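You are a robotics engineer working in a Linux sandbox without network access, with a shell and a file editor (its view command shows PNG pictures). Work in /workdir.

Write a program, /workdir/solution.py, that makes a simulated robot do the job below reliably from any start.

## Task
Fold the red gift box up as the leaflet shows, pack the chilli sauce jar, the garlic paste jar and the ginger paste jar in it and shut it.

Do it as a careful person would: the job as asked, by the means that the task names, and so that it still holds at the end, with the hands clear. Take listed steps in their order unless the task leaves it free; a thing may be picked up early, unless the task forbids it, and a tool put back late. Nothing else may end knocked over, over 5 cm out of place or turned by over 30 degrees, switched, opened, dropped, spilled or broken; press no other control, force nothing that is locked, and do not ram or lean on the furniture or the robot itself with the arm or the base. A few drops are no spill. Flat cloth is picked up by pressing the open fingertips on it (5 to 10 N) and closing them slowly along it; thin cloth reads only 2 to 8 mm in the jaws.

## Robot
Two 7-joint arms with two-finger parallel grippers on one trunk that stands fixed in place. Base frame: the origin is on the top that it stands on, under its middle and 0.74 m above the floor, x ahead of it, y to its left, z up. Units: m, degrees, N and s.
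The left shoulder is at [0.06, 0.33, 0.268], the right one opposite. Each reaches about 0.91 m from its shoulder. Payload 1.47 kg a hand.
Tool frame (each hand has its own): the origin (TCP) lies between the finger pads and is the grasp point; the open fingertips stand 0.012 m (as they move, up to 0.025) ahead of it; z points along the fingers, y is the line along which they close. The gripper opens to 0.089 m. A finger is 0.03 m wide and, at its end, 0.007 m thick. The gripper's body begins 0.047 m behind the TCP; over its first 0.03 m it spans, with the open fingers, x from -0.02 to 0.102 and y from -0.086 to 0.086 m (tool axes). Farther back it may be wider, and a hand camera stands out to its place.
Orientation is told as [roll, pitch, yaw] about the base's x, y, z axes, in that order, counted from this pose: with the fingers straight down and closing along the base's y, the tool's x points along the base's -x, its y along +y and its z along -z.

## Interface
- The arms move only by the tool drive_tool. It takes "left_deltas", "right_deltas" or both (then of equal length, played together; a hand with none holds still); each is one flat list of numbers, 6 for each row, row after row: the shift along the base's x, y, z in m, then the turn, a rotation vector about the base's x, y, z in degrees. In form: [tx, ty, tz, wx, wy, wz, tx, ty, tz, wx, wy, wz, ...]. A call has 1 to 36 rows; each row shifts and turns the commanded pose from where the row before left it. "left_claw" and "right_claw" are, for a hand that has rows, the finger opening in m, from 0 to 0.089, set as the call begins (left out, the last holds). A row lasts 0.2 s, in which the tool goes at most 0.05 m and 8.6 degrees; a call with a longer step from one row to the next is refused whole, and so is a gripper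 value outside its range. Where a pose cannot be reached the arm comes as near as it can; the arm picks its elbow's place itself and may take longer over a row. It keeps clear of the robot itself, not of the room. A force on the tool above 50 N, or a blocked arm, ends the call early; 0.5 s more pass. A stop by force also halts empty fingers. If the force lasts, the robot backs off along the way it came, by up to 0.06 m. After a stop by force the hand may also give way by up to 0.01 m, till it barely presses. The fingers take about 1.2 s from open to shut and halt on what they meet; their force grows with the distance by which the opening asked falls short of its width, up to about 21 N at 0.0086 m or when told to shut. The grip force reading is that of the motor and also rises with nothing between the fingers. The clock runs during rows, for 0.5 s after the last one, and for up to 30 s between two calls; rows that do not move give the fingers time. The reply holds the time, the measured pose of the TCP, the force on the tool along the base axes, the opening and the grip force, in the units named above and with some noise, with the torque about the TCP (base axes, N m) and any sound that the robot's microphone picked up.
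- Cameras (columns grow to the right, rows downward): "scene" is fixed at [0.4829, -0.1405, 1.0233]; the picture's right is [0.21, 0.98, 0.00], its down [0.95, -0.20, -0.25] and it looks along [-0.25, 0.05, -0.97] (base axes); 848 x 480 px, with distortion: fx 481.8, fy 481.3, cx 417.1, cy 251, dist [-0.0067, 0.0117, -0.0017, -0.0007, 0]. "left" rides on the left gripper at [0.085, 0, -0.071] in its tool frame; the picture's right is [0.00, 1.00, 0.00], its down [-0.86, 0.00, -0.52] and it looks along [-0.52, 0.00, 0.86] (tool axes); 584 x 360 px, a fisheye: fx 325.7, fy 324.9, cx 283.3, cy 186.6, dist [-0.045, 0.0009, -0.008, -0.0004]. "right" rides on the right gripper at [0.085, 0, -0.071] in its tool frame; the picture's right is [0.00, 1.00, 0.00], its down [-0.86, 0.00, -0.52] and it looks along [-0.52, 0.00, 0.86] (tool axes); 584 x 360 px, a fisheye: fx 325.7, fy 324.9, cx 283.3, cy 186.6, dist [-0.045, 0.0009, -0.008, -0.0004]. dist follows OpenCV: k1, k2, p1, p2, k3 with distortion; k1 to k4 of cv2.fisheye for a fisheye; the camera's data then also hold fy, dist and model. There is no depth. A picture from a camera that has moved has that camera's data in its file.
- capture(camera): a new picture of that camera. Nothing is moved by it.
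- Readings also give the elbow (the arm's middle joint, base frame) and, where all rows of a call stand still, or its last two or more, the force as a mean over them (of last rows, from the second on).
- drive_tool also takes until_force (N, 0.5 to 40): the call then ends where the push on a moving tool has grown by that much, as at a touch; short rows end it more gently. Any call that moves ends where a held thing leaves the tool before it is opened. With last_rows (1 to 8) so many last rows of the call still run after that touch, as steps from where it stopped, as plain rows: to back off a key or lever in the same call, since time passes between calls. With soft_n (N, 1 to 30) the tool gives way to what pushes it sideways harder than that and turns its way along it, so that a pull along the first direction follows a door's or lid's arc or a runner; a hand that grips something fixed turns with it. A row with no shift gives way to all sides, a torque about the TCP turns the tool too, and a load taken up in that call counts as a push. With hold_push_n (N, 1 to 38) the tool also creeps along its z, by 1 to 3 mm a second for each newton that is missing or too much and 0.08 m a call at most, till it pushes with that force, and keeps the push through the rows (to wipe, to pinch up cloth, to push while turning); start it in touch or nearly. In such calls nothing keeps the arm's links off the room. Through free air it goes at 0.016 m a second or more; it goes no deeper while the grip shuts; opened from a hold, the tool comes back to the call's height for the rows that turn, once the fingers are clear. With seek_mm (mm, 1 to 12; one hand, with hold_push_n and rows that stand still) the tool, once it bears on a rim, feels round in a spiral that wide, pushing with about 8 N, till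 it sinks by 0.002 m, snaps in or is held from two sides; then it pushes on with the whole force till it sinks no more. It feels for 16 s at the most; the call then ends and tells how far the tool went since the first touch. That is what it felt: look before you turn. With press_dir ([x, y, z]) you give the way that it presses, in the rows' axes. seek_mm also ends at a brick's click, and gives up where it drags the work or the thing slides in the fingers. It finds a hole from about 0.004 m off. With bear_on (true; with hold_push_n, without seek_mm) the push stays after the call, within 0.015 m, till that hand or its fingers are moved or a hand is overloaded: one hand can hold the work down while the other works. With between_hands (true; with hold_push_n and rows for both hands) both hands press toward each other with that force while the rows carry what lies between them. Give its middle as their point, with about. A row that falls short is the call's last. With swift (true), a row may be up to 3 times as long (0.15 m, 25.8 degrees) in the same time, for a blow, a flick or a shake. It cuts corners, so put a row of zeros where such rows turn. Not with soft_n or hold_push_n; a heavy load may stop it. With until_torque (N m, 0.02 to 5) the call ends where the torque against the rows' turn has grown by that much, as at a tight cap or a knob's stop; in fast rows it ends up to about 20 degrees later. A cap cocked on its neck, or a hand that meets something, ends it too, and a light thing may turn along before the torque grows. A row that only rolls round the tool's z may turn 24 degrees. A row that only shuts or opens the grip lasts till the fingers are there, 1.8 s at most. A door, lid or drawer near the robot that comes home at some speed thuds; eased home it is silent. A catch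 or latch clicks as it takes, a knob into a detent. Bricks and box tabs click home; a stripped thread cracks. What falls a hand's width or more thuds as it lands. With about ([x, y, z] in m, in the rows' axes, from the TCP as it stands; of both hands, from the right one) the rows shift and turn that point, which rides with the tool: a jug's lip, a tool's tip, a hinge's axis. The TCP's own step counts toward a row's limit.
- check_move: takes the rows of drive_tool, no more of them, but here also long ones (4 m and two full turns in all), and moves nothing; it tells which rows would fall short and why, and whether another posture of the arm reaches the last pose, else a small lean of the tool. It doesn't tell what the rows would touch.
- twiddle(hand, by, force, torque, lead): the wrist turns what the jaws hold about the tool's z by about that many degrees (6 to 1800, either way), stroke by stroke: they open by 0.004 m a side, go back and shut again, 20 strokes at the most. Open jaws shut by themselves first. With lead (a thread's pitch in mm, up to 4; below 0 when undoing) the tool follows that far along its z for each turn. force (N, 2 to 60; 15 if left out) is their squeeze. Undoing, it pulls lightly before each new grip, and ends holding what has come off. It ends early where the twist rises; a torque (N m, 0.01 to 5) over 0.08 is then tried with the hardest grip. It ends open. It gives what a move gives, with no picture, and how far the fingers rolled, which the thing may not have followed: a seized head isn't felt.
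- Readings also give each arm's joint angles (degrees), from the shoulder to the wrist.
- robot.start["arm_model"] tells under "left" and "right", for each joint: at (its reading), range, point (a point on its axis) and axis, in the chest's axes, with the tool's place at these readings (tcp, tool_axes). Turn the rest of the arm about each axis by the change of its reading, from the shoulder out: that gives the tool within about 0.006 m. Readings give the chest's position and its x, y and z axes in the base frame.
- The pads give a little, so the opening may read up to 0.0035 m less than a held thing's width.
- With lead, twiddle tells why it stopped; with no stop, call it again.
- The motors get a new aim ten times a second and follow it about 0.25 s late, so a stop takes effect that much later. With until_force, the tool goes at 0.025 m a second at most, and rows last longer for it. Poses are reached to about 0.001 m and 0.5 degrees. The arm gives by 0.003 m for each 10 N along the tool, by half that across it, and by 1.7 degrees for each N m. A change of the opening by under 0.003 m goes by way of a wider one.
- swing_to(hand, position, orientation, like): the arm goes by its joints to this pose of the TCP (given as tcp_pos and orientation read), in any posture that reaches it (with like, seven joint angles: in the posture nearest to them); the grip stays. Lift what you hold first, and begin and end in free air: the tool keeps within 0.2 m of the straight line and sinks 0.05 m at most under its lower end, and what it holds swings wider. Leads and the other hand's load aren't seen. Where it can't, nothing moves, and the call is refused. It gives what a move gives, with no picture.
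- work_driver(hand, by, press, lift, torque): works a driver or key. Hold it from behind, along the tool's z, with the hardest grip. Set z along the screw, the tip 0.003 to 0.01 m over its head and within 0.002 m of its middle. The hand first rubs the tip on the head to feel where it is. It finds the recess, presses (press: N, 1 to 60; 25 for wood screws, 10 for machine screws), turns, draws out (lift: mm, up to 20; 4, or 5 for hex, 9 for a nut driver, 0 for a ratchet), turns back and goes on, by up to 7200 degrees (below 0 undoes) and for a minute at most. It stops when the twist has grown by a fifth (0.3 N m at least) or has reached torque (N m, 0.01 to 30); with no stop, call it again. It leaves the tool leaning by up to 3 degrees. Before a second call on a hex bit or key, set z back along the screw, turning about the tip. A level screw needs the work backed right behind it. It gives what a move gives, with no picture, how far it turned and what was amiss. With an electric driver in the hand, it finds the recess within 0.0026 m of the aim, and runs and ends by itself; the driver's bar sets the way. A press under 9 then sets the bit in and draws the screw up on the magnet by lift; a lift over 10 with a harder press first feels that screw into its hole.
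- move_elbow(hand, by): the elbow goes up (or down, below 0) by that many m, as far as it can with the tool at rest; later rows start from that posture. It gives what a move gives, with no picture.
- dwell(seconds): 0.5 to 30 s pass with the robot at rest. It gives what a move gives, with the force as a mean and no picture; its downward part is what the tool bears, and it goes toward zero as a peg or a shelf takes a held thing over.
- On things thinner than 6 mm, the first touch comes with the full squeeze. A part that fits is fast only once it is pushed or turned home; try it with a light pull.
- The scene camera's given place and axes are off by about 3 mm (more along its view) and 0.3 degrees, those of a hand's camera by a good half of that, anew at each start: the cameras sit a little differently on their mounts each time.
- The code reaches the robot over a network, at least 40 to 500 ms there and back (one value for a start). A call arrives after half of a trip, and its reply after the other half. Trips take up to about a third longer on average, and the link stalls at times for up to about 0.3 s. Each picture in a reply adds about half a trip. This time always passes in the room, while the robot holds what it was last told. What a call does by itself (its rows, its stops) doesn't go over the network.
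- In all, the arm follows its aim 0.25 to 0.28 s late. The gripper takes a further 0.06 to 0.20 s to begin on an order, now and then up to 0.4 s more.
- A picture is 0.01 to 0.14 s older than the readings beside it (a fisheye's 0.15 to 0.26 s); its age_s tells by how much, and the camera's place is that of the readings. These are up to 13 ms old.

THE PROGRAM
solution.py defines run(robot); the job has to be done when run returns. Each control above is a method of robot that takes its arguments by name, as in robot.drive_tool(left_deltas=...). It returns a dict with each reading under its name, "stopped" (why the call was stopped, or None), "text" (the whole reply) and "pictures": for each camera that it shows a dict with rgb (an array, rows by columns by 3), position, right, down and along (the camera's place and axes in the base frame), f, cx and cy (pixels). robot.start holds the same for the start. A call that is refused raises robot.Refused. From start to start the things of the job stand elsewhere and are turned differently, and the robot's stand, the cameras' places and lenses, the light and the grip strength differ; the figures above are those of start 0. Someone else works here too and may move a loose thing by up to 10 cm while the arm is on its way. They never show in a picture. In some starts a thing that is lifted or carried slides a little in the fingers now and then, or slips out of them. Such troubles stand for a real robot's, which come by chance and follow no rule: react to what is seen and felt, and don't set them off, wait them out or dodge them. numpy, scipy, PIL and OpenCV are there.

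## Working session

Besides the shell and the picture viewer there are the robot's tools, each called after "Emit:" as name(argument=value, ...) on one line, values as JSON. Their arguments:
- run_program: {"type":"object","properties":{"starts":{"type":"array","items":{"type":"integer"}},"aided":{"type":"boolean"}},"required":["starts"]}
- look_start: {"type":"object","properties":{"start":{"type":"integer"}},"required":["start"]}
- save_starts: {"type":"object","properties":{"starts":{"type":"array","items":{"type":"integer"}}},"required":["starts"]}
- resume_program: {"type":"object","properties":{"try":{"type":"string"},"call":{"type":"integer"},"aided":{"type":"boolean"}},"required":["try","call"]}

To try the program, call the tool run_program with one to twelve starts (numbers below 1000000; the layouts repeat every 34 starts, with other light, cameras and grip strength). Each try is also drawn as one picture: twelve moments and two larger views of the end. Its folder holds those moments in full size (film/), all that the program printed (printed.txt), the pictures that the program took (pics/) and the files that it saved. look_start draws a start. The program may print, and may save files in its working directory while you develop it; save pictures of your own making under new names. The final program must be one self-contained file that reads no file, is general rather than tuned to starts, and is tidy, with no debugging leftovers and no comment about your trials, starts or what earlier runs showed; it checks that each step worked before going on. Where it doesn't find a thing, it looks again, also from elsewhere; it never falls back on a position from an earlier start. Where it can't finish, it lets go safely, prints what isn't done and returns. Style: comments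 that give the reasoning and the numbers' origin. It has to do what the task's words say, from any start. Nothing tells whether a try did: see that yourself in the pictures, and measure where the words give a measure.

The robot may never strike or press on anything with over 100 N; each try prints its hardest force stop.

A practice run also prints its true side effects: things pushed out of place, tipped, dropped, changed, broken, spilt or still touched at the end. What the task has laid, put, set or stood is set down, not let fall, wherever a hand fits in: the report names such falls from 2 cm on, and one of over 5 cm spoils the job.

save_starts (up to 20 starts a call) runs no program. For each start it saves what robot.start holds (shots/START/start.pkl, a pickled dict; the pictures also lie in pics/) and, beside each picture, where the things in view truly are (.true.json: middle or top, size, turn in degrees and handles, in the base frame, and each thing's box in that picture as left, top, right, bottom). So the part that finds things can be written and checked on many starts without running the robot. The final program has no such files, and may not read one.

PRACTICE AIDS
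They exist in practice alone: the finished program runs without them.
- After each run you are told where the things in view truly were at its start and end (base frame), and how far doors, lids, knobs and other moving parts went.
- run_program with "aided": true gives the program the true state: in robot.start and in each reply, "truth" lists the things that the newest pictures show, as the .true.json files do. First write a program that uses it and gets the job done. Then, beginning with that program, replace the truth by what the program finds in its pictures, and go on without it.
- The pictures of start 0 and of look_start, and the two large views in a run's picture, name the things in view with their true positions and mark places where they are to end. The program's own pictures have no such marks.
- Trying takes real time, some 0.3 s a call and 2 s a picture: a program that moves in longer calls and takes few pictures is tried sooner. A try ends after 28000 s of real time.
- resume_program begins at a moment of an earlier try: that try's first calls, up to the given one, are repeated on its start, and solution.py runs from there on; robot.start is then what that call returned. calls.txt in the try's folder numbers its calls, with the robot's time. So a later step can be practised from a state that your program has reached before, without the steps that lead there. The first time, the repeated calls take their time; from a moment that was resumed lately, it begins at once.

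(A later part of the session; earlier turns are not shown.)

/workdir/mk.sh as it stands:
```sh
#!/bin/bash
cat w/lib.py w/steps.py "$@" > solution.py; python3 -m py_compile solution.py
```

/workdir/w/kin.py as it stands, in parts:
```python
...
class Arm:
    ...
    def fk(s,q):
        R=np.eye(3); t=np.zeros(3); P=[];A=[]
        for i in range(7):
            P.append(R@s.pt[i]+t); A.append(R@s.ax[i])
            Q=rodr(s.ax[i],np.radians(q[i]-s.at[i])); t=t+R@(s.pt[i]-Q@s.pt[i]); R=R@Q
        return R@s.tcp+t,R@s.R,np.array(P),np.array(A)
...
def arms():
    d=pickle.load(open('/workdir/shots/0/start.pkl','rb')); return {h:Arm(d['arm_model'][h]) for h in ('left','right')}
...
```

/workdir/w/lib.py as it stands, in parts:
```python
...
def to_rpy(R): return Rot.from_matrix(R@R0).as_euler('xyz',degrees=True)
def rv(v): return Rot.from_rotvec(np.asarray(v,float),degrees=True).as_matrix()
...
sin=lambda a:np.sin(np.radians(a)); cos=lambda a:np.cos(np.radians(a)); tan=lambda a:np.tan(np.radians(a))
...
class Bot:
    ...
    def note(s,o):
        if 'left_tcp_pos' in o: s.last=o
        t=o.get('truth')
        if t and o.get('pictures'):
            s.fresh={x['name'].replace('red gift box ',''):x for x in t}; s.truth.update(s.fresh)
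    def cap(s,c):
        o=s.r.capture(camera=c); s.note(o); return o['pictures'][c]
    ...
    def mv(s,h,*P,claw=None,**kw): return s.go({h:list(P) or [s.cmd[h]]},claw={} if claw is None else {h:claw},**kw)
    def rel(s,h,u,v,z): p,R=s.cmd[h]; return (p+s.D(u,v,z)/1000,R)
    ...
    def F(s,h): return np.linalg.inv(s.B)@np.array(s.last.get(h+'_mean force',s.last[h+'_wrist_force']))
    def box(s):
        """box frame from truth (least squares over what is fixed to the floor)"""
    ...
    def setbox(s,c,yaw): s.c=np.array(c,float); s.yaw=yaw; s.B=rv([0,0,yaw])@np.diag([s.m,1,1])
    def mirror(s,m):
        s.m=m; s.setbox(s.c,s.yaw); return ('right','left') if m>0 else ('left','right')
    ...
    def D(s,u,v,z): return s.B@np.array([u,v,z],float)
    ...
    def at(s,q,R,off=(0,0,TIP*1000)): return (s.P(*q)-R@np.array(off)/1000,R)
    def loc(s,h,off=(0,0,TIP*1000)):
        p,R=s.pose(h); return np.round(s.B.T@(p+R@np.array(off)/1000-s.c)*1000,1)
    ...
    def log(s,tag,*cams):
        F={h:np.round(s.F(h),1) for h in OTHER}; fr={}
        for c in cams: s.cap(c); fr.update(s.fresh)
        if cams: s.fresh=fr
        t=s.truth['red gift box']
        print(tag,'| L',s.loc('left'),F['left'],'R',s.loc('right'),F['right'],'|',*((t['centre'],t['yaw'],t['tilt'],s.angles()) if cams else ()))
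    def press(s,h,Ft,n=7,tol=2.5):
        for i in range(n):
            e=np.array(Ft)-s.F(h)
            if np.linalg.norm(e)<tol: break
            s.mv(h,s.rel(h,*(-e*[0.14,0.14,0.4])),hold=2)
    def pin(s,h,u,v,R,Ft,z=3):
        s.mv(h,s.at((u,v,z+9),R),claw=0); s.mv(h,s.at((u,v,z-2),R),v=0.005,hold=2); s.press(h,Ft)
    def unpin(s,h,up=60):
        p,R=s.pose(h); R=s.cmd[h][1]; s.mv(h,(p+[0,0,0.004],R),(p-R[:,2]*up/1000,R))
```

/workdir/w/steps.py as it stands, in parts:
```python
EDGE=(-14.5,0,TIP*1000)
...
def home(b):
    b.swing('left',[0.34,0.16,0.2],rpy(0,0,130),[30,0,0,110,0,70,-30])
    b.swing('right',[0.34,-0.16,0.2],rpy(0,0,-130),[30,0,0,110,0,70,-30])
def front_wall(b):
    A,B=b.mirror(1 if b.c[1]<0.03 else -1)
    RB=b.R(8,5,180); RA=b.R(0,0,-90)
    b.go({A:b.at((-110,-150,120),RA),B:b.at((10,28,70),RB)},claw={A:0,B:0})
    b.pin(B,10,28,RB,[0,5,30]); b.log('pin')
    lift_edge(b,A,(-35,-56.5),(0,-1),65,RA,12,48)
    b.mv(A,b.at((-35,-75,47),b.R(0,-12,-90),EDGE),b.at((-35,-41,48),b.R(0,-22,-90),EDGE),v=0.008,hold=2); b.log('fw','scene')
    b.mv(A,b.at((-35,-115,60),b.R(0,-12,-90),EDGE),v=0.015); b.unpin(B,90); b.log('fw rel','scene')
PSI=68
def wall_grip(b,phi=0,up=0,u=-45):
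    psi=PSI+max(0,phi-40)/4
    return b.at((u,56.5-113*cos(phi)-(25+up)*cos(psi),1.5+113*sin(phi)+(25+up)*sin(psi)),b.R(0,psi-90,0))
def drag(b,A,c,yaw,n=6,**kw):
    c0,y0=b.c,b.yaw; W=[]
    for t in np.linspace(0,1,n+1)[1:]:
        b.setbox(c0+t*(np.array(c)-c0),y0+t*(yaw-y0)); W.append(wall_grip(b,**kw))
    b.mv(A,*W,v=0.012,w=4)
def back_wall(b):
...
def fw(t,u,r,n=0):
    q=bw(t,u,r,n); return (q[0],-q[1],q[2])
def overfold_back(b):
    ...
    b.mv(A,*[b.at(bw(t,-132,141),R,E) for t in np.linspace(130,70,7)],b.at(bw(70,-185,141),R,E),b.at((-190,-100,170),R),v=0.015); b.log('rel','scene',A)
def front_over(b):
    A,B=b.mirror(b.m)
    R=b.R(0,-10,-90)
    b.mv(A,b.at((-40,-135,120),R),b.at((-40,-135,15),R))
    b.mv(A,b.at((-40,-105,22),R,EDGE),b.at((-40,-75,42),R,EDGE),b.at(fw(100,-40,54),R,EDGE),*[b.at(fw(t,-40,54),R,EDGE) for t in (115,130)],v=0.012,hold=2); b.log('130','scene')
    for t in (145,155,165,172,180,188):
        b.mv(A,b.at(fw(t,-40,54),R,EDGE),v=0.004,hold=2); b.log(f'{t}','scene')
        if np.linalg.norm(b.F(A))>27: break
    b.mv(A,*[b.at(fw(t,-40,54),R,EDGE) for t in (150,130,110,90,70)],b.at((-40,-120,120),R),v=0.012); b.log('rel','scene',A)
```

```bash
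cd /workdir; cat > w/geo.py <<'E'
import numpy as np, sys, cv2
sys.path.insert(0,'/workdir/w')
from lib import *
from kin import arms
def rect(u0,u1,v0,v1): return [(u0,v0),(u1,v0),(u1,v1),(u0,v1)]
# name: (parent, hinge point, fold axis (rot by +angle lifts the panel), outline)
PAN={'floor':(None,None,None,rect(-98.3,98.3,-56.5,56.5)),
 'FW':('floor',(0,-56.5),(-1,0),rect(-95,95,-121.5,-56.5)),'BW':('floor',(0,56.5),(1,0),rect(-95,95,56.5,121.5)),
 'LID':('BW',(0,121.5),(1,0),rect(-87.5,87.5,121.5,234)),'TF':('LID',(0,234),(1,0),rect(-82,82,234,292))}
for s,n in ((-1,'A'),(1,'B')):
    M=lambda P:[(s*u,v) for u,v in P]
    ear=[(95,60),(147,60),(147,104),(123,119),(95,119)]
    PAN['BE'+n]=('BW',(s*95,0),(0,-s),M(ear)); PAN['FE'+n]=('FW',(s*95,0),(0,-s),M([(u,-v) for u,v in ear]))
    PAN['W'+n]=('LID',(s*87.5,0),(0,-s),M([(87.5,125),(95,125),(120,142),(143,170),(143,208),(87.5,228)]))
    PAN['O'+n]=('floor',(s*98.3,0),(0,-s),M(rect(98.3,163.4,-57.5,57.5))); PAN['T'+n]=('O'+n,(s*163.4,0),(0,-s),M(rect(163.4,170,-55,55)))
    PAN['I'+n]=('T'+n,(s*170,0),(0,-s),M([(170,-54),(233.5,-51),(233.5,51),(170,54)]))
def samples(P,d=3):
    P=np.array(P,float); lo,hi=P.min(0),P.max(0)
    g=np.stack(np.meshgrid(np.arange(lo[0],hi[0],d*2),np.arange(lo[1],hi[1],d*2)),-1).reshape(-1,2)
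    g=g[[cv2.pointPolygonTest(P.astype(np.float32),tuple(x),False)>=0 for x in g]]
    e=[a+(b-a)*np.linspace(0,1,int(np.linalg.norm(b-a)/d)+2)[:,None] for a,b in zip(P,np.roll(P,1,0))]
    g=np.vstack([g]+e); return np.c_[g,np.full(len(g),1.5)]
S={k:samples(v[3]) for k,v in PAN.items()}
def pose(ang):
    T={}
    for k,(par,h,ax,_) in PAN.items():
        if par is None: T[k]=(np.eye(3),np.zeros(3)); continue
        Q=rv(np.array([*ax,0])*ang.get(k,0)); h=np.array([*h,1.5]); R,t=T[par]; T[k]=(R@Q,t+R@(h-Q@h))
    return T
def points(ang): T=pose(ang); return {k:S[k]@T[k][0].T+T[k][1] for k in S}
def hand(w):
    dz=np.interp(w,[0,30,50,70,89],[24.3,24.5,22.8,19,12])-24.3; h=w/2; lk=np.interp(w,[0,89],[50,86]); B={}
    for s,n in((1,'+'),(-1,'-')):
        Y=lambda a,b:sorted((s*a,s*b))
        B['tip'+n]=[(-14.5,14.5),Y(h,h+6.5),(16+dz,24.3+dz)]; B['fing'+n]=[(-16,16),Y(h,h+12.5),(-12+dz,16+dz)]
        B['lnk1'+n]=[(-16,16),Y(h+3,h+22),(-24+dz,-12+dz)]; B['lnk2'+n]=[(-16,16),Y(h*.5+5,(h+22+lk)/2),(-32+dz,-24+dz)]; B['lnk3'+n]=[(-18,18),Y(0,lk),(-52+dz,-32+dz)]
    B['body0']=[(-22,22),(-52,52),(-77,-47)]; B['body']=[(-37,37),(-52,52),(-160,-77)]; B['wrist']=[(-48,48),(-48,48),(-260,-150)]
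    B['block']=[(-55,-30),(-16,16),(-120,-73)]; B['cam']=[(75,110),(-18,18),(-98,-60)]; B['strut']=[(30,90),(-8,8),(-140,-85)]
    return {k:np.array(v,float) for k,v in B.items()}
def clear(b,ps,w,ang,skip=(),n=3):
    """smallest gaps (mm) between hand pose ps (base frame) and panels / table"""
    p,R=ps; out=[]; H=hand(w)
    for k,P in points(ang).items():
        if k in skip: continue
        Q=((P@b.B.T/1000+b.c)-p)@R*1000; best=(1e9,)
        for nme,bx in H.items():
            d=np.abs(Q-bx.mean(1))-(bx[:,1]-bx[:,0])/2; sd=(np.linalg.norm(np.maximum(d,0),axis=1)+np.minimum(d.max(1),0)).min()-1.5
            best=min(best,(round(sd),k,nme))
        out.append(best)
    z=min((round((p[2]*1000+R[2]@bx.mean(1)-np.abs(R[2])@(bx[:,1]-bx[:,0])/2)),'table',k) for k,bx in H.items()); out.append(z)
    return ' '.join(f'{k}/{h}:{d}' for d,k,h in sorted(out)[:n])
ARM=arms()
def ik(h,ps,q0=None):
    a=ARM[h]; s=1 if h=='left' else -1
    q,e=a.ik(ps[0],ps[1],q0 if q0 is not None else [50,0,0,110,0,70,0],bias=lambda q:np.array([0,0,-q[2],0,0,0,0]),n=60)
    P=a.fk(q)[2]; return q,f"q={q.round().astype(int)} e={e*1000:.0f} wrist={np.linalg.norm(P[4]-P[0]):.3f}"
class Fake(Bot):
    def __init__(s,c,yaw=90,m=-1): s.m=m; s.setbox([*c,0],yaw)
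E
cat > /tmp/a.py <<'E'
import sys; sys.path.insert(0,'/workdir/w')
from geo import *
def earpose(b,sg,t,R,r=40,z=16):
    # sg=+1 back ear, -1 front ear; finger's nearest corner touches the outer face of the ear
    d=np.array([-cos(t),-sg*sin(t),0]); n=np.array([-sin(t),sg*cos(t),0])
    q=np.array([-95,sg*56.5,z])+d*r+n*1.5
    nb=R.T@b.D(*n); q=q+n*(14.5*abs(nb[0])+6.5*abs(nb[1]))
    return b.at(q,R)
for c in ((0.28,-0.06),(0.28,-0.1)):
  b=Fake(c)
  for lu,cam in ((35,-90),(25,-120),(20,-135),(15,-150)):
    print(c,lu,cam)
    for t,lv in ((-10,8),(20,5),(45,0),(70,-5),(90,-8),(130,-15),(165,-22)):
        R=b.R(-np.interp(t,[45,165],[lu,5]),lv,np.interp(t,[90,165],[cam,-90])); ps=earpose(b,1,t,R)
        print('  ',t,clear(b,ps,0,dict(FW=87,BW=87,BEA=t),skip=('floor','OA')),ik('left',ps)[1])
E
python3 /tmp/a.py
```

```text
(0.28, -0.06) 35 -90
   -10 BEA/fing-:-3 WA/body0:3 table/tip-:11 q=[144 -66 -94 179  46 -57 -13] e=27 wrist=0.144
   20 WA/body0:-1 BEA/fing+:0 table/tip-:11 q=[130 -53 -86 179  48 -36 -15] e=17 wrist=0.144
   45 WA/body0:-1 BEA/fing+:0 table/tip-:12 q=[ 48  -9   0 168 106  23 -53] e=0 wrist=0.202
   70 BEA/fing+:-1 WA/body:9 table/tip-:12 q=[ 48  -5   0 162  83  22 -31] e=0 wrist=0.230
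   90 BEA/fing+:-2 WA/block:2 table/tip-:12 q=[ 49  -1   0 158  66  23 -14] e=0 wrist=0.253
   130 BEA/fing+:0 table/tip-:11 WA/block:16 q=[ 49   5   0 148  39  33  13] e=0 wrist=0.303
   165 BEA/fing+:2 FW/cam:9 table/tip-:10 q=[ 50  12   0 137  28  45  26] e=0 wrist=0.355
(0.28, -0.06) 25 -120
   -10 WA/body0:-12 BEA/fing+:-3 table/tip-:12 q=[ 43  -6  -2 179 -36 -23 106] e=41 wrist=0.144
   20 WA/body:-11 BEA/fing+:-2 table/tip-:11 q=[113 -21 -61 179  26 -14  52] e=22 wrist=0.144
   45 BEA/fing+:-2 WA/block:0 table/tip-:11 q=[ 57  -8   0 166  87  13   0] e=0 wrist=0.211
   70 WA/block:-6 BEA/fing+:-3 table/tip-:11 q=[ 52  -4   0 162  62  19  21] e=0 wrist=0.235
   90 BEA/fing+:-1 WA/block:3 table/tip-:11 q=[ 50  -2   0 158  49  23  33] e=0 wrist=0.254
   130 BEA/fing+:0 table/tip-:11 FEA/cam:14 q=[ 49   6   0 147  34  34  33] e=0 wrist=0.309
   165 BEA/fing+:2 FW/cam:9 table/tip-:10 q=[ 50  12   0 137  28  45  26] e=0 wrist=0.355
(0.28, -0.06) 20 -135
   -10 WA/body0:-14 BEA/fing+:-4 table/tip-:12 q=[ 80 -13 -20 179   6 -11  97] e=38 wrist=0.144
   20 WA/body:-15 BEA/fing+:-4 table/tip-:11 q=[ 69  -9   0 169  88   3  26] e=0 wrist=0.196
   45 WA/block:-14 BEA/fing+:-4 table/tip-:11 q=[ 58  -8   0 166  68  11  35] e=0 wrist=0.210
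   70 BEA/fing+:-3 WA/block:-3 table/tip-:11 q=[ 52  -5   0 162  50  19  49] e=0 wrist=0.233
   90 BEA/fing+:-2 WA/body:0 table/tip+:12 q=[ 50  -2   0 157  41  24  57] e=0 wrist=0.257
   130 BEA/fing+:0 table/tip-:11 FEA/cam:14 q=[ 49   6   0 146  31  35  43] e=0 wrist=0.313
   165 BEA/fing+:2 FW/cam:9 table/tip-:10 q=[ 50  12   0 137  28  45  26] e=0 wrist=0.355
(0.28, -0.06) 15 -150
   -10 WA/body:-16 BEA/fing+:-4 table/tip-:12 q=[ 64 -14   3 179  17  -2 109] e=0 wrist=0.146
   20 WA/body:-17 BEA/lnk1+:-5 table/tip-:12 q=[ 64 -11   0 173  42   3  82] e=0 wrist=0.173
   45 WA/block:-12 BEA/fing+:-4 table/tip-:12 q=[ 57  -8   0 168  45  11  73] e=0 wrist=0.204
   70 WA/body:-9 BEA/fing+:-3 table/tip-:12 q=[ 52  -5   0 161  37  20  77] e=0 wrist=0.235
   90 BEA/fing+:-2 WA/body:-1 table/tip+:12 q=[ 50  -1   0 156  33  25  80] e=0 wrist=0.262
   130 BEA/fing+:1 table/tip+:12 FEA/cam:14 q=[ 49   6   0 145  29  36  53] e=0 wrist=0.317
   165 BEA/fing+:2 FW/cam:9 table/tip-:10 q=[ 50  12   0 137  28  45  26] e=0 wrist=0.355
(0.28, -0.1) 35 -90
   -10 BEA/fing-:-3 WA/body0:3 table/tip-:11 q=[157 -71 -96 174  48 -64 -12] e=0 wrist=0.168
   20 WA/body0:-1 BEA/fing+:0 table/tip-:11 q=[ 60  -5   0 163 130  17 -66] e=0 wrist=0.225
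   45 WA/body0:-1 BEA/fing+:0 table/tip-:12 q=[ 55  -3   0 162 112  21 -54] e=0 wrist=0.234
   70 BEA/fing+:-1 WA/body:9 table/tip-:12 q=[ 54   0   0 157  86  20 -29] e=0 wrist=0.259
   90 BEA/fing+:-2 WA/block:2 table/tip-:12 q=[ 54   3   0 153  67  21 -10] e=0 wrist=0.280
   130 BEA/fing+:0 table/tip-:11 WA/block:16 q=[ 52   9   0 142  39  33  17] e=0 wrist=0.330
   165 BEA/fing+:2 FW/cam:9 table/tip-:10 q=[ 53  16   0 131  29  46  30] e=0 wrist=0.384
(0.28, -0.1) 25 -120
   -10 WA/body0:-12 BEA/fing+:-3 table/tip-:12 q=[ 53  -1  -1 177 -25 -22 106] e=0 wrist=0.155
   20 WA/body:-11 BEA/fing+:-2 table/tip-:11 q=[ 69  -3   0 160 114   5 -16] e=0 wrist=0.242
   45 BEA/fing+:-2 WA/block:0 table/tip-:11 q=[ 62  -2   0 160  90  12   2] e=0 wrist=0.243
   70 WA/block:-6 BEA/fing+:-3 table/tip-:11 q=[ 57   1   0 156  63  17  25] e=0 wrist=0.262
   90 BEA/fing+:-1 WA/block:3 table/tip-:11 q=[ 54   3   0 152  49  22  37] e=0 wrist=0.282
   130 BEA/fing+:0 table/tip-:11 FEA/cam:14 q=[ 52  10   0 141  34  34  37] e=0 wrist=0.338
   165 BEA/fing+:2 FW/cam:9 table/tip-:10 q=[ 53  16   0 131  29  46  30] e=0 wrist=0.384
(0.28, -0.1) 20 -135
   -10 WA/body0:-14 BEA/fing+:-4 table/tip-:12 q=[ 60  -5  -3 175 -22 -11 123] e=0 wrist=0.167
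   20 WA/body:-15 BEA/fing+:-4 table/tip-:11 q=[ 73  -3   0 163  87   1  30] e=0 wrist=0.229
   45 WA/block:-14 BEA/fing+:-4 table/tip-:11 q=[ 63  -2   0 161  68  10  39] e=0 wrist=0.239
   70 BEA/fing+:-3 WA/block:-3 table/tip-:11 q=[ 56   0   0 156  49  18  54] e=0 wrist=0.261
   90 BEA/fing+:-2 WA/body:0 table/tip+:12 q=[ 54   3   0 152  40  23  61] e=0 wrist=0.285
   130 BEA/fing+:0 table/tip-:11 FEA/cam:14 q=[ 53  10   0 140  31  35  47] e=0 wrist=0.342
   165 BEA/fing+:2 FW/cam:9 table/tip-:10 q=[ 53  16   0 131  29  46  30] e=0 wrist=0.384
(0.28, -0.1) 15 -150
   -10 WA/body:-16 BEA/fing+:-4 table/tip-:12 q=[ 59  -7   4 172  -9  -2 131] e=0 wrist=0.180
   20 WA/body:-17 BEA/lnk1+:-5 table/tip-:12 q=[ 67  -5   0 168  36   2  90] e=0 wrist=0.203
   45 WA/block:-12 BEA/fing+:-4 table/tip-:12 q=[ 61  -3   0 162  43  11  79] e=0 wrist=0.233
   70 WA/body:-9 BEA/fing+:-3 table/tip-:12 q=[ 56   0   0 156  36  19  82] e=0 wrist=0.264
   90 BEA/fing+:-2 WA/body:-1 table/tip+:12 q=[ 54   4   0 151  32  25  85] e=0 wrist=0.290
   130 BEA/fing+:1 table/tip+:12 FEA/cam:14 q=[ 53  11   0 139  29  36  57] e=0 wrist=0.346
   165 BEA/fing+:2 FW/cam:9 table/tip-:10 q=[ 53  16   0 131  29  46  30] e=0 wrist=0.384
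```

```bash
cd /workdir; python3 - <<'E'
import re
s=open('w/lib.py').read()
s=s.replace("s.mv(h,s.rel(h,*(-e*[0.14,0.14,0.4])),hold=2)","s.mv(h,s.rel(h,*(-e*[0.14,0.14,0.42])),v=0.002,hold=2)")
s=s.replace("s.mv(h,s.at((u,v,z-2),R),v=0.005,hold=2)","s.mv(h,s.at((u,v,z-2),R),v=0.003,hold=2)")
open('w/lib.py','w').write(s)
s=open('w/steps.py').read()
s=s[:s.index('def front_over')]
s=s.replace('''def wall_grip(b,phi=0,up=0,u=-45):
    psi=PSI+max(0,phi-40)/4''','''def wall_grip(b,phi=0,up=0,u=-45,psi=PSI):
    psi=psi+max(0,phi-40)/4''')
s+='''
def work_pose(m): return [0.265,0.03*m,0],90+25*m
def pin_floor(b,B):
    R=b.R(6,-4,-90); b.mv(B,b.at((60,-10,130),R),b.at((60,22,90),R),claw=0); b.pin(B,60,22,R,[0,0,25]); b.log('pin')
def to_work(b):
    """A takes the low front wall and draws the box to A's working pose"""
    A,B=b.mirror(b.m)
    b.unpin(B,110); b.cap('scene'); b.box()
    b.mv(A,b.at((-120,-130,140),b.R(0,-15,-45)),wall_grip(b,up=70),claw=0.07)
    b.mv(A,wall_grip(b,up=0),v=0.015); b.mv(A,claw=0,hold=5); print('grip',b.last[A+'_width'])
    drag(b,A,*work_pose(b.m),n=4); b.mv(A,claw=0.04,hold=3); b.mv(A,wall_grip(b,up=70),b.at((-130,-130,130),b.R(0,-10,-90))); b.log('moved','scene')
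    pin_floor(b,B)
def front_over(b):
    A,B=b.mirror(b.m); u=-62
    R=b.R(-8,-15,-90)
    b.mv(A,b.at((u,-140,120),R),b.at((u,-140,12),R),claw=0)
    b.mv(A,b.at((u,-108,20),R,EDGE),b.at((u,-78,42),R,EDGE),b.at(fw(100,u,54),R,EDGE),*[b.at(fw(t,u,54),R,EDGE) for t in (115,130)],v=0.012,hold=2); b.log('130','scene')
    for t in (145,155,165,172,180,188):
        b.mv(A,b.at(fw(t,u,54),R,EDGE),v=0.003,hold=2); b.log(f'{t}','scene')
        if np.linalg.norm(b.F(A))>25: break
    b.mv(A,*[b.at(fw(t,u,54),R,EDGE) for t in (150,130,110,90,70)],b.at((u,-120,100),R),v=0.012); b.log('rel','scene')
def ear_pose(b,sg,t,R,r,z=16,gap=0):
    """sg=+1 back ear, -1 front ear; the fingertip's nearest corner touches the ear's outer face"""
    d=np.array([-cos(t),-sg*sin(t),0]); n=np.array([-sin(t),sg*cos(t),0])
    nb=R.T@b.D(*n)
    return b.at(np.array([-95,sg*56.5,z])+d*r+n*(1.5+gap+14.5*abs(nb[0])+6.5*abs(nb[1])),R)
def ear(b,sg,tmax=170):
    A,B=b.mirror(b.m)
    def ps(t,**kw):
        if sg>0: R=b.R(-np.interp(t,[45,120,165],[38,20,12]),np.interp(t,[45,90,130,165],[0,-6,-14,-22]),-90)
        else: R=b.R(-np.interp(t,[0,90,165],[10,14,12]),np.interp(t,[0,60,120],[-12,-6,0]),-90)
        return ear_pose(b,sg,t,R,np.interp(t,[20,70,120,160],[43,35,35,49]),**kw)
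    p,R=ps(-15,gap=10)
    if sg>0: b.mv(A,b.at((-200,-10,90),R),b.at((-200,95,70),R),(p+b.D(-0.03,0,0.03),R),(p,R))
    else: b.mv(A,(p+[0,0,0.07],R),(p,R))
    b.log('at')
    b.mv(A,*[ps(t) for t in np.linspace(-15,90,8)],v=0.012); b.log('90','scene')
    b.mv(A,*[ps(t) for t in np.linspace(90,tmax,8)[1:]],v=0.012,hold=2); b.log('max','scene')
    b.mv(A,*[ps(t) for t in np.linspace(tmax,80,7)[1:]],v=0.012); b.mv(A,b.rel(A,-45,0,70)); b.log('rel','scene')
def other_side(b):
    A,B=b.mirror(b.m); b.unpin(B,110); b.mv(B,(np.array([0.33,0.24*b.m,0.18]),b.cmd[B][1])); b.cap('scene'); b.box()
    g=lambda up:wall_grip(b,up=up,psi=86)
    b.mv(A,b.at((-120,-90,130),b.R(0,-5,-45)),g(70),claw=0.04); b.mv(A,g(0),v=0.015); b.mv(A,claw=0,hold=5); print('grip',b.last[A+'_width'])
    drag(b,A,*work_pose(-b.m),psi=86); b.mv(A,claw=0.04,hold=3); b.mv(A,g(80)); b.log('moved','scene')
    A,B=b.mirror(-b.m); pin_floor(b,B)
'''
open('w/steps.py','w').write(s)
E
cat > w/e9.py <<'E'
def run(robot):
    b=Bot(robot); b.cap('scene'); print(b.box())
    home(b); front_wall(b); b.box(); back_wall(b); overfold_back(b); print('-----'); to_work(b); front_over(b); ear(b,-1); ear(b,1)
    other_side(b); ear(b,-1); ear(b,1)
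    A,B=b.mirror(b.m); b.unpin(B,110); b.log('end','scene',A)
E
./mk.sh w/e9.py
cat > /tmp/a.py <<'E'
import sys; sys.path.insert(0,'/workdir/w')
from geo import *
exec(open('/workdir/w/steps.py').read())
c,y=work_pose(-1); b=Fake(c[:2],y)
print(ik('right',b.at((60,22,3),b.R(6,-4,-90)))[1])
for sg in (1,-1):
    def ps(t,**kw):
        if sg>0: R=b.R(-np.interp(t,[45,120,165],[38,20,12]),np.interp(t,[45,90,130,165],[0,-6,-14,-22]),-90)
        else: R=b.R(-np.interp(t,[0,90,165],[10,14,12]),np.interp(t,[0,60,120],[-12,-6,0]),-90)
        return ear_pose(b,sg,t,R,np.interp(t,[20,70,120,160],[43,35,35,49]),**kw)
    for t in (-15,10,30,45,70,90,110,130,150,170):
        print(sg,t,clear(b,ps(t),0,dict(FW=87,BW=87,BEA=t if sg>0 else -14,FEA=t if sg<0 else 92),skip=('floor','OA')),ik('left',ps(t))[1])
E
python3 /tmp/a.py
```

```text
q=[ 58  -7   0 168  19  14  65] e=0 wrist=0.203
1 -15 BEA/fing+:-6 WA/body0:-1 table/tip-:12 q=[ 23  -5   0 165  65  43 -60] e=0 wrist=0.216
1 10 BEA/fing+:-2 WA/body0:5 table/tip-:12 q=[ 21  -2   0 162  63  44 -59] e=0 wrist=0.234
1 30 BEA/fing+:-2 WA/body0:4 table/tip-:12 q=[ 22   0   0 159  62  44 -59] e=0 wrist=0.249
1 45 BEA/fing+:0 WA/body0:0 table/tip-:12 q=[ 23   1   0 157  63  44 -58] e=0 wrist=0.258
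1 70 BEA/fing+:0 WA/body:2 table/tip-:12 q=[ 30   2   0 154  57  39 -46] e=0 wrist=0.272
1 90 WA/block:-6 BEA/fing+:-1 FEA/fing+:9 q=[ 35   3   0 152  50  37 -35] e=0 wrist=0.284
1 110 BEA/fing+:-1 WA/block:2 FEA/fing+:4 q=[ 38   5   0 148  40  39 -23] e=0 wrist=0.301
1 130 BEA/fing+:-1 FEA/fing-:-1 table/tip-:11 q=[ 41   7   0 144  32  42 -13] e=0 wrist=0.323
1 150 FEA/lnk1-:-3 BEA/fing+:1 table/tip-:10 q=[ 44  11   0 139  27  47  -5] e=0 wrist=0.349
1 170 BEA/tip+:1 FEA/lnk3-:1 FW/cam:7 q=[ 46  13   0 136  24  50   1] e=0 wrist=0.360
-1 -15 FEA/fing-:-2 table/tip-:12 FW/lnk2+:20 q=[ 34  19   0 125  16  47  -4] e=0 wrist=0.409
-1 10 FEA/fing+:-1 table/tip-:12 FW/lnk3+:16 q=[ 33  16   0 131  17  44  -6] e=0 wrist=0.385
-1 30 FEA/fing+:-2 FW/lnk3+:13 table/tip-:13 q=[ 34  12   0 136  19  40  -8] e=0 wrist=0.361
-1 45 FEA/lnk1+:-3 FW/lnk3+:11 table/tip-:13 q=[ 35  10   0 139  22  38  -9] e=0 wrist=0.344
-1 70 FEA/lnk1+:-4 FW/lnk2+:11 table/tip-:13 q=[ 38   7   0 144  26  33 -10] e=0 wrist=0.323
-1 90 FEA/lnk1+:-5 table/tip-:14 FW/fing+:18 q=[ 41   6   0 146  30  30 -11] e=0 wrist=0.311
-1 110 FEA/lnk1+:-4 table/tip-:14 FW/fing+:21 q=[ 43   5   0 148  30  27  -9] e=0 wrist=0.302
-1 130 FEA/lnk1+:-3 table/tip-:15 WA/block:22 q=[ 46   5   0 149  30  25  -7] e=0 wrist=0.299
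-1 150 FEA/fing+:-1 table/tip-:15 FW/fing+:21 q=[ 48   6   0 147  29  24  -3] e=0 wrist=0.306
-1 170 FEA/fing+:0 FW/fing+:9 table/tip-:15 q=[ 49   9   0 144  27  25   0] e=0 wrist=0.322
```

```bash
cd /workdir; sed -i 's/np.interp(t,\[45,90,130,165\],\[0,-6,-14,-22\])/np.interp(t,[30,90,130,165],[0,-14,-18,-22])/; s/np.interp(t,\[0,90,165\],\[10,14,12\])/np.interp(t,[0,70,110,165],[10,22,22,12])/; s/R=b.R(6,-4,-90); b.mv(B,b.at((60,-10,130),R),b.at((60,22,90),R),claw=0); b.pin(B,60,22/R=b.R(5,-5,-90); b.mv(B,b.at((60,-10,130),R),b.at((60,20,90),R),claw=0); b.pin(B,60,20/' w/steps.py; sed -i 's/ear(b,-1); ear(b,1)/ear(b,1); ear(b,-1)/' w/e9.py; ./mk.sh w/e9.py
```

```text
(no output)
```

Emit:
run_program(starts=[7], aided=true)

```text
start 7: the program ran to its end; ended at 322 s after 165 calls; force stops 1, the hardest at 50 N; side effects: none; picture: runs/028_start7/film.png
truly, at the start (base frame, m): red gift box middle [0.271, 0.104, 0.002], turned 108.0 degrees; chilli sauce jar middle [0.332, 0.442, 0.02], turned 41.0 degrees; red gift box inside top [0.267, 0.103, 0.003], turned 108.0 degrees; garlic paste jar middle [0.227, 0.437, 0.02], turned 171.0 degrees; ginger paste jar middle [0.085, -0.189, 0.02], turned -48.0 degrees; red gift box left front ear middle [0.392, 0.018, 0.002], turned to -0.0 degrees (shut 90.0, open 0.0); red gift box left wall top middle [0.323, -0.054, 0.002], turned to 0.0 degrees (shut 90.0, open 0.0); red gift box left outer wall middle [0.312, -0.02, 0.002], turned to -0.0 degrees (shut 90.0, open 0.0); red gift box left inner wall middle [0.335, -0.088, 0.002], turned to 0.0 degrees (shut 90.0, open 0.0); red gift box front wall middle [0.355, 0.132, 0.002], turned to 0.0 degrees (shut 90.0, open 0.0); red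 gift box left back ear middle [0.226, -0.037, 0.002], turned to 0.0 degrees (shut 90.0, open 0.0); red gift box right inner wall middle [0.207, 0.296, 0.002], turned to 0.0 degrees (shut 90.0, open 0.0); red gift box right front ear middle [0.316, 0.246, 0.002], turned to -0.0 degrees (shut 90.0, open 0.0); red gift box right wall top middle [0.218, 0.263, 0.002], turned to 0.0 degrees (shut 90.0, open 0.0); red gift box back wall middle [0.186, 0.076, 0.002], turned to -0.0 degrees (shut 90.0, open 0.0); red gift box right outer wall middle [0.23, 0.228, 0.002], turned to -0.0 degrees (shut 90.0, open 0.0)
truly, at the end (base frame, m): red gift box middle [0.323, -0.037, 0.002], turned 84.0 degrees; chilli sauce jar middle [0.332, 0.442, 0.02], turned 41.0 degrees; red gift box inside top [0.319, -0.036, 0.003], turned 84.0 degrees; garlic paste jar middle [0.227, 0.437, 0.02], turned 171.0 degrees; ginger paste jar middle [0.085, -0.189, 0.02], turned -48.0 degrees; red gift box left front ear middle [0.398, -0.165, 0.009], turned to -0.6 degrees (shut 90.0, open 0.0); red gift box right lid wing middle [0.16, 0.091, 0.022], turned to 0.3 degrees (shut 90.0, open 0.0); red gift box front wall middle [0.41, -0.045, 0.009], turned to 13.8 degrees (shut 90.0, open 0.0); red gift box right back ear middle [0.248, 0.091, 0.007], turned to -0.8 degrees (shut 90.0, open 0.0); red gift box left outer wall middle [0.31, -0.167, 0.002], turned to 0.3 degrees (shut 90.0, open 0.0); red gift box left wall top middle [0.307, -0.203, 0.002], turned to -0.1 degrees (shut 90.0, open 0.0); red gift box right inner wall middle [0.341, 0.139, 0.037], turned to 48.5 degrees (shut 90.0, open 0.0); red gift box left back ear middle [0.224, -0.148, 0.007], turned to -0.8 degrees (shut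 90.0, open 0.0); red gift box right outer wall middle [0.336, 0.094, 0.002], turned to 0.8 degrees (shut 90.0, open 0.0); red gift box lid middle [0.149, -0.019, 0.022], turned to -1.7 degrees (shut 90.0, open 0.0); red gift box back wall middle [0.235, -0.028, 0.008], turned to 10.6 degrees (shut 90.0, open 0.0)
truly, parts that move: red gift box left front ear turns from 90 (shut) to 0 (open) degrees: -0 at the start, -1.4 to -0 on the way, -0.6 at the end; red gift box left wall top turns from 90 (shut) to 0 (open) degrees: 0 at the start, -0.3 to 0.6 on the way, -0.1 at the end; red gift box left outer wall turns from 90 (shut) to 0 (open) degrees: -0 at the start, -0.1 to 3.1 on the way, 0.3 at the end; red gift box left inner wall turns from 90 (shut) to 0 (open) degrees: 0 at the start, 0 to 0.7 on the way, 0.1 at the end; red gift box front wall turns from 90 (shut) to 0 (open) degrees: 0 at the start, -5.6 to 111 on the way, 13.8 at the end; red gift box left back ear turns from 90 (shut) to 0 (open) degrees: 0 at the start, -53.1 to 0.2 on the way, -0.8 at the end; red gift box right inner wall turns from 90 (shut) to 0 (open) degrees: 0 at the start, 0 to 107.1 on the way, 48.5 at the end; red gift box right front ear turns from 90 (shut) to 0 (open) degrees: -0 at the start, -0.1 to -0 on the way, -0.1 at the end
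 88. ] [-0.   0.4 -0.1] R [56.1 18.7  3.4] [ 0.9 -3.1 22.1] | [0.328, -0.039, 0.007] 82.0 6 BW=6 LOW=1 RIW=54 ROW=1 RWT=27
at | L [-130.3  -91.    18.3] [ 0.6 -0.2  0.4] R [56.2 18.7  3.4] [ 0.3 -3.8 22.1] |
90 | L [-103.   -19.5   16.5] [-0.5  0.5  0.9] R [56.5 20.4  3.6] [ 1.7  0.2 22.6] | [0.325, -0.036, 0.008] 84.0 7 BW=7 FW=15 LOW=1 RIW=48 ROW=1 RWT=27
max | L [-50.  -29.3  15.8] [ 0.2  0.2 -0. ] R [56.5 20.4  3.6] [ 1.2 -0.  23. ] | [0.325, -0.036, 0.008] 84.0 7 BW=7 FW=15 LOW=1 RIW=48 ROW=1 RWT=27
SHORT left [-0.0044  0.0019  0.001 ] [31.5, -5.5, -5.1, 145.4, 29.8, 47.7, -21.1] , 1.0]]
stops so far: 1, the hardest at 50 N
rel | L [-155.4  -18.9   87. ] [0.1 0.7 0.4] R [56.5 20.4  3.6] [ 2.3  0.  23.4] | [0.325, -0.036, 0.008] 84.0 7 BW=7 LOW=1 RIW=48 ROW=1 RWT=27
grip 0.0003
moved | L [-45.9 -62.7 106.1] [-0.2  0.2  0.1] R [268.3  52.8 155.1] [0.1 0.5 0. ] | [0.325, -0.038, 0.002] 84.0 0 BW=13 LFE=-1 LOW=1 RBE=-1 RIW=48 RLW=1 ROW=1 RWT=27
SHORT left [-0.0042  0.0011 -0.0015] [34.1, -28.6, 22.7, 163.5, 25.2, 41.7, 60.6] so far: 1, the hardest at 50 N
pin | L [61.3 20.8  3.4] [ 2.1 -0.3 24.3] R [-268.4   52.9  155.2] [0.1 0.2 0.4] |
at | L [61.2 20.8  3.4] [ 1.5 -0.7 21.1] R [-130.1   91.9   15.7] [0.6 0.7 0.1] |
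90 | L [61.2 20.8  3.4] [ 1.9 -0.9 24.5] R [-104.2   20.6   15.8] [ 0.6  0.1 -0.1] | [0.323, -0.038, 0.012] 84.0 10 BW=10 FW=15 LFE=-1 ROW=2 RWT=27
max | L [61.2 20.8  3.4] [ 1.7 -0.3 24.2] R [-51.3  31.7  15.3] [-0.   0.   0.1] | [0.323, -0.038, 0.012] 84.0 11 BW=10 FW=15 RIW=48 ROW=2 RWT=27
rel | L [61.2 20.8  3.4] [ 1.6 -0.3 25.4] R [-158.5   23.6   86.7] [-0.6  0.3 -0.4] | [0.323, -0.038, 0.012] 84.0 10 BW=10 LFE=-1 RIW=48 ROW=2 RWT=27
at | L [61.2 20.8  3.4] [ 1.3  0.  25.1] R [-129.2  -94.3   15.8] [ 0.8 -0.9  1.4] |
90 | L [61.2 20.8  3.4] [ 2.2 -0.  24.3] R [-102.7  -23.5   15.6] [ 0.   1.2 -0.3] | [0.324, -0.038, 0.009] 84.0 7 BW=7 FW=14 LFE=-1 RIW=48 ROW=1 RWT=27
max | L [61.2 20.8  3.4] [ 1.9 -0.1 24.2] R [-50.3 -32.3  14.8] [-0.  -0.4  0. ] | [0.324, -0.038, 0.009] 84.0 8 BW=8 FW=14 RIW=48 ROW=1 RWT=27
rel | L [61.1 20.9  3.4] [ 1.4  0.1 24.7] R [-157.7  -26.5   85.6] [0.  0.1 0.2] | [0.324, -0.038, 0.009] 84.0 7 BW=7 FW=14 LFE=-1 RIW=48 ROW=1 RWT=27
SHORT left [-0.0037  0.0014 -0.0032] [32.6, -34.6, 20.8, 163.5, 24.4, 48.0, 58.8] so far: 1, the hardest at 50 N
end | L [ 73.8  14.5 109.4] [-0.1  0.5 -0.5] R [-157.3  -26.7   85.4] [-0.2  1.  -1.4] | [0.323, -0.037, 0.002] 84.0 0 BW=11 FW=14 LBE=-1 LFE=-1 LID=-2 RBE=-1 RIW=48 ROW=1
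```

```bash
cd /workdir; head -24 runs/028_start7/printed.txt | cut -c1-260
```

```text
(array([0.271, 0.104, 0.   ]), np.float64(108.3317122547148))
STOP stopped in row 5 (right hand): the force on the tool passed its limit at 50 N (the readings are from after the stop); the commanded pose is now the measured one
pin | L [-110.5 -150.9  121.3] [-0.4 -0.  -0.2] R [ 8.2 24.5  4.3] [ 4.5  6.7 29.7] |
edge 3 4.0 -3.8 [ -34.3 -124.1    1.1] [ -3.  -11.9   3.9]
 lift 16.0 13.2
 lift 32.0 12.8
 lift 48.0 12.2
fw | L [-34.3 -55.8  43.4] [-1.5 -2.3  5.5] R [ 8.1 24.6  4.3] [ 3.9  7.  29.8] | [0.272, 0.107, 0.002] 108.0 0 FW=111
fw rel | L [ -34.7 -129.5   57.6] [ 0.6 -0.9  0.5] R [20.5 32.3 95.5] [-0.3 -0.5 -0.5] | [0.272, 0.106, 0.002] 108.0 0 FW=58
grip 0.0027
drag | L [-44.6 -64.8  26.6] [-2.2  0.3  4.5] R [156.6  98.9 177.5] [-0.8  0.7  0.7] |
pin | L [-44.5 -64.9  26.6] [-1.1  1.   5. ] R [ 19.2 106.5   3.1] [ 1.   0.8 16. ] |
floor | L [-44.7  47.  140.9] [-2.7 -2.5  2. ] R [ 19.  106.5   3. ] [ 0.8  1.  16.1] | [0.295, -0.04, 0.058] 90.0 86 BW=86 FW=-6 LID=1
pin | L [-43.2 -64.   26.5] [-0.5 -0.7  3.5] R [206.4  28.7   3.3] [ 0.4  2.2 23.8] |
SHORT left [-0.0036 -0.0028  0.0019] [41.3, 22.0, -4.1, 106.6, 15.7, 70.2, -60.5] , 1.0]]
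stops so far: 1, the hardest at 50 N
let go | L [-42.2 -88.4  91.5] [ 0.5 -0.7  0.2] R [206.4  28.7   3.3] [-0.1  2.3 24.1] | [0.302, -0.041, 0.002] 90.0 0 BW=33 FW=27
behind | L [-132.1  212.6   69.8] [-0.1  0.5  0.4] R [206.4  28.7   3.3] [ 0.  2. 24.] | [0.302, -0.041, 0.002] 90.0 0 BW=33
90 | L [-130.    73.6  143.7] [-0.1  0.7  0. ] R [206.5  28.6   3.3] [ 0.7  2.2 23.8] | [0.303, -0.041, 0.002] 90.0 0 LID=5 RLW=7
140 | L [-114.4  -34.4   93.1] [-0.   1.6  0.8] R [206.5  28.6   3.3] [ 0.7  1.8 23.3] | [0.304, -0.041, 0.002] 90.0 0 LBE=-1 LID=7 RBE=-1 RLW=6
down | L [-40.6  22.3  42.3] [-0.3  0.5  2. ] R [206.5  28.6   3.3] [ 0.6  1.6 23.6] | [0.304, -0.041, 0.002] 90.0 0 BW=136 FW=27 LBE=-3 LID=2 RBE=-3 RLW=2
145 | L [-39.1  16.4  38.2] [-3.4  3.   8.2] R [206.7  28.3   3.3] [ 1.7 -0.  22.6] | [0.306, -0.042, 0.002] 89.0 0 BW=140 FW=27 LBE=-8 LID=1 RBE=-8 RLW=2
155 | L [-38.8  12.8  33.6] [-4.4  7.  14.6] R [206.7  28.3   3.3] [ 2.5 -1.3 21.4] | [0.306, -0.042, 0.002] 89.0 0 BW=146 FW=27 LBE=-19 LID=1 RBE=-19 RLW=2
165 | L [-37.7   6.7  29.7] [-6.4  7.1 21.2] R [207.1  28.2   3.3] [ 3.4 -1.3 21.9] | [0.309, -0.042, 0.002] 88.0 0 BW=150 FW=26 LBE=-31 LID=1 RBE=-31 RLW=2
```

```bash
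cd /workdir; sed -n 25,34p runs/028_start7/printed.txt | cut -c1-260; ls runs/028_start7/pics | grep scene.png | tr '\n' ' '
```

```text
172 | L [-37.7   4.2  25.2] [-9.2  8.1 28.6] R [207.1  28.2   3.3] [ 2.7 -1.5 21.6] | [0.31, -0.042, 0.002] 88.0 0 BW=156 FW=26 LBE=-53 LID=1 RBE=-53 RLW=2
SHORT left [-0.0042 -0.0016  0.0009] [31.2, -15.2, -5.0, 138.7, 2.8, 54.8, 24.7] , 1.0]]
stops so far: 1, the hardest at 50 N
rel | L [-188.4  -95.7  170.9] [-0.1 -0.4  0.1] R [207.   28.3   3.3] [ 2.4 -1.2 21.4] | [0.31, -0.042, 0.002] 88.0 0 BW=92 LBE=-30 RLW=2
-----
grip 0.0002
moved | L [-130.2 -128.   130.4] [ 0.1 -0.6 -0.1] R [ 195.7 -115.5  113. ] [-0.   0.2 -0.4] | [0.309, -0.043, 0.002] 88.0 0 FW=15 LBE=-30 LID=1 RLW=2
pin | L [-130.7 -128.2  130.5] [-0.2 -0.2  0.2] R [56.7 20.3  3.5] [ 2.5  1.2 24.5] |
130 | L [-63.4 -46.   50.1] [ -0.7 -13.5  10.5] R [57.1 22.7  3.3] [-0.9 10.  21.1] | [0.294, -0.026, 0.048] 90.0 54 BW=54 FW=45 LOW=2 LID=1 ROW=2
145 | L [-62.8 -40.7  42.8] [ -4.9 -16.7  14.8] R [58.3 23.7  3.3] [ 0.9 12.8 23.3] | [0.291, -0.025, 0.048] 92.0 54 BW=54 FW=50 LOW=2 LID=1 ROW=2
000_scene.png 001_scene.png 030_scene.png 033_scene.png 054_scene.png 077_scene.png 081_scene.png 083_scene.png 085_scene.png 088_scene.png 090_scene.png 092_scene.png 094_scene.png 096_scene.png 100_scene.png 103_scene.png 111_scene.png 126_scene.png 128_scene.png 130_scene.png 132_scene.png 135_scene.png 137_scene.png 140_scene.png 143_scene.png 145_scene.png 148_scene.png 151_scene.png 159_scene.png 172_scene.png 174_scene.png 177_scene.png 180_scene.png 182_scene.png 185_scene.png 187_scene.png 
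```

```bash
cd /workdir; cat > w/e11.py <<'E'
def run(robot):
    b=Bot(robot); b.cap('scene'); b.box(); home(b)
    A,B=b.mirror(-1); RB=b.R(8,5,180)
    b.mv(B,b.at((10,28,70),RB),b.at((10,28,12),RB),claw=0); b.mv(B,b.at((10,28,3),RB),v=0.003,hold=2)
    for i in range(14):
        o=b.mv(B,b.rel(B,0,-0.2,-1.3),hold=2); print(i,b.loc(B),np.round(b.F(B),1),o[B+'_ft_torque'],o[B+'_width'],np.round(to_rpy(b.pose(B)[1])-to_rpy(RB),1))
    b.unpin(B)
    b.mv(B,b.at((10,28,12),RB)); o=b.mv(B,b.at((10,28,2),RB),v=0.003,hold_push_n=25,bear_on=True,press_dir=[0,0,-1],hold=6); print(b.loc(B),np.round(b.F(B),1),o['text'][-600:])
    for i in range(3): o=robot.dwell(seconds=1); b.note(o); print(b.loc(B),np.round(b.F(B),1))
E
./mk.sh w/e11.py
```

```text
(no output)
```

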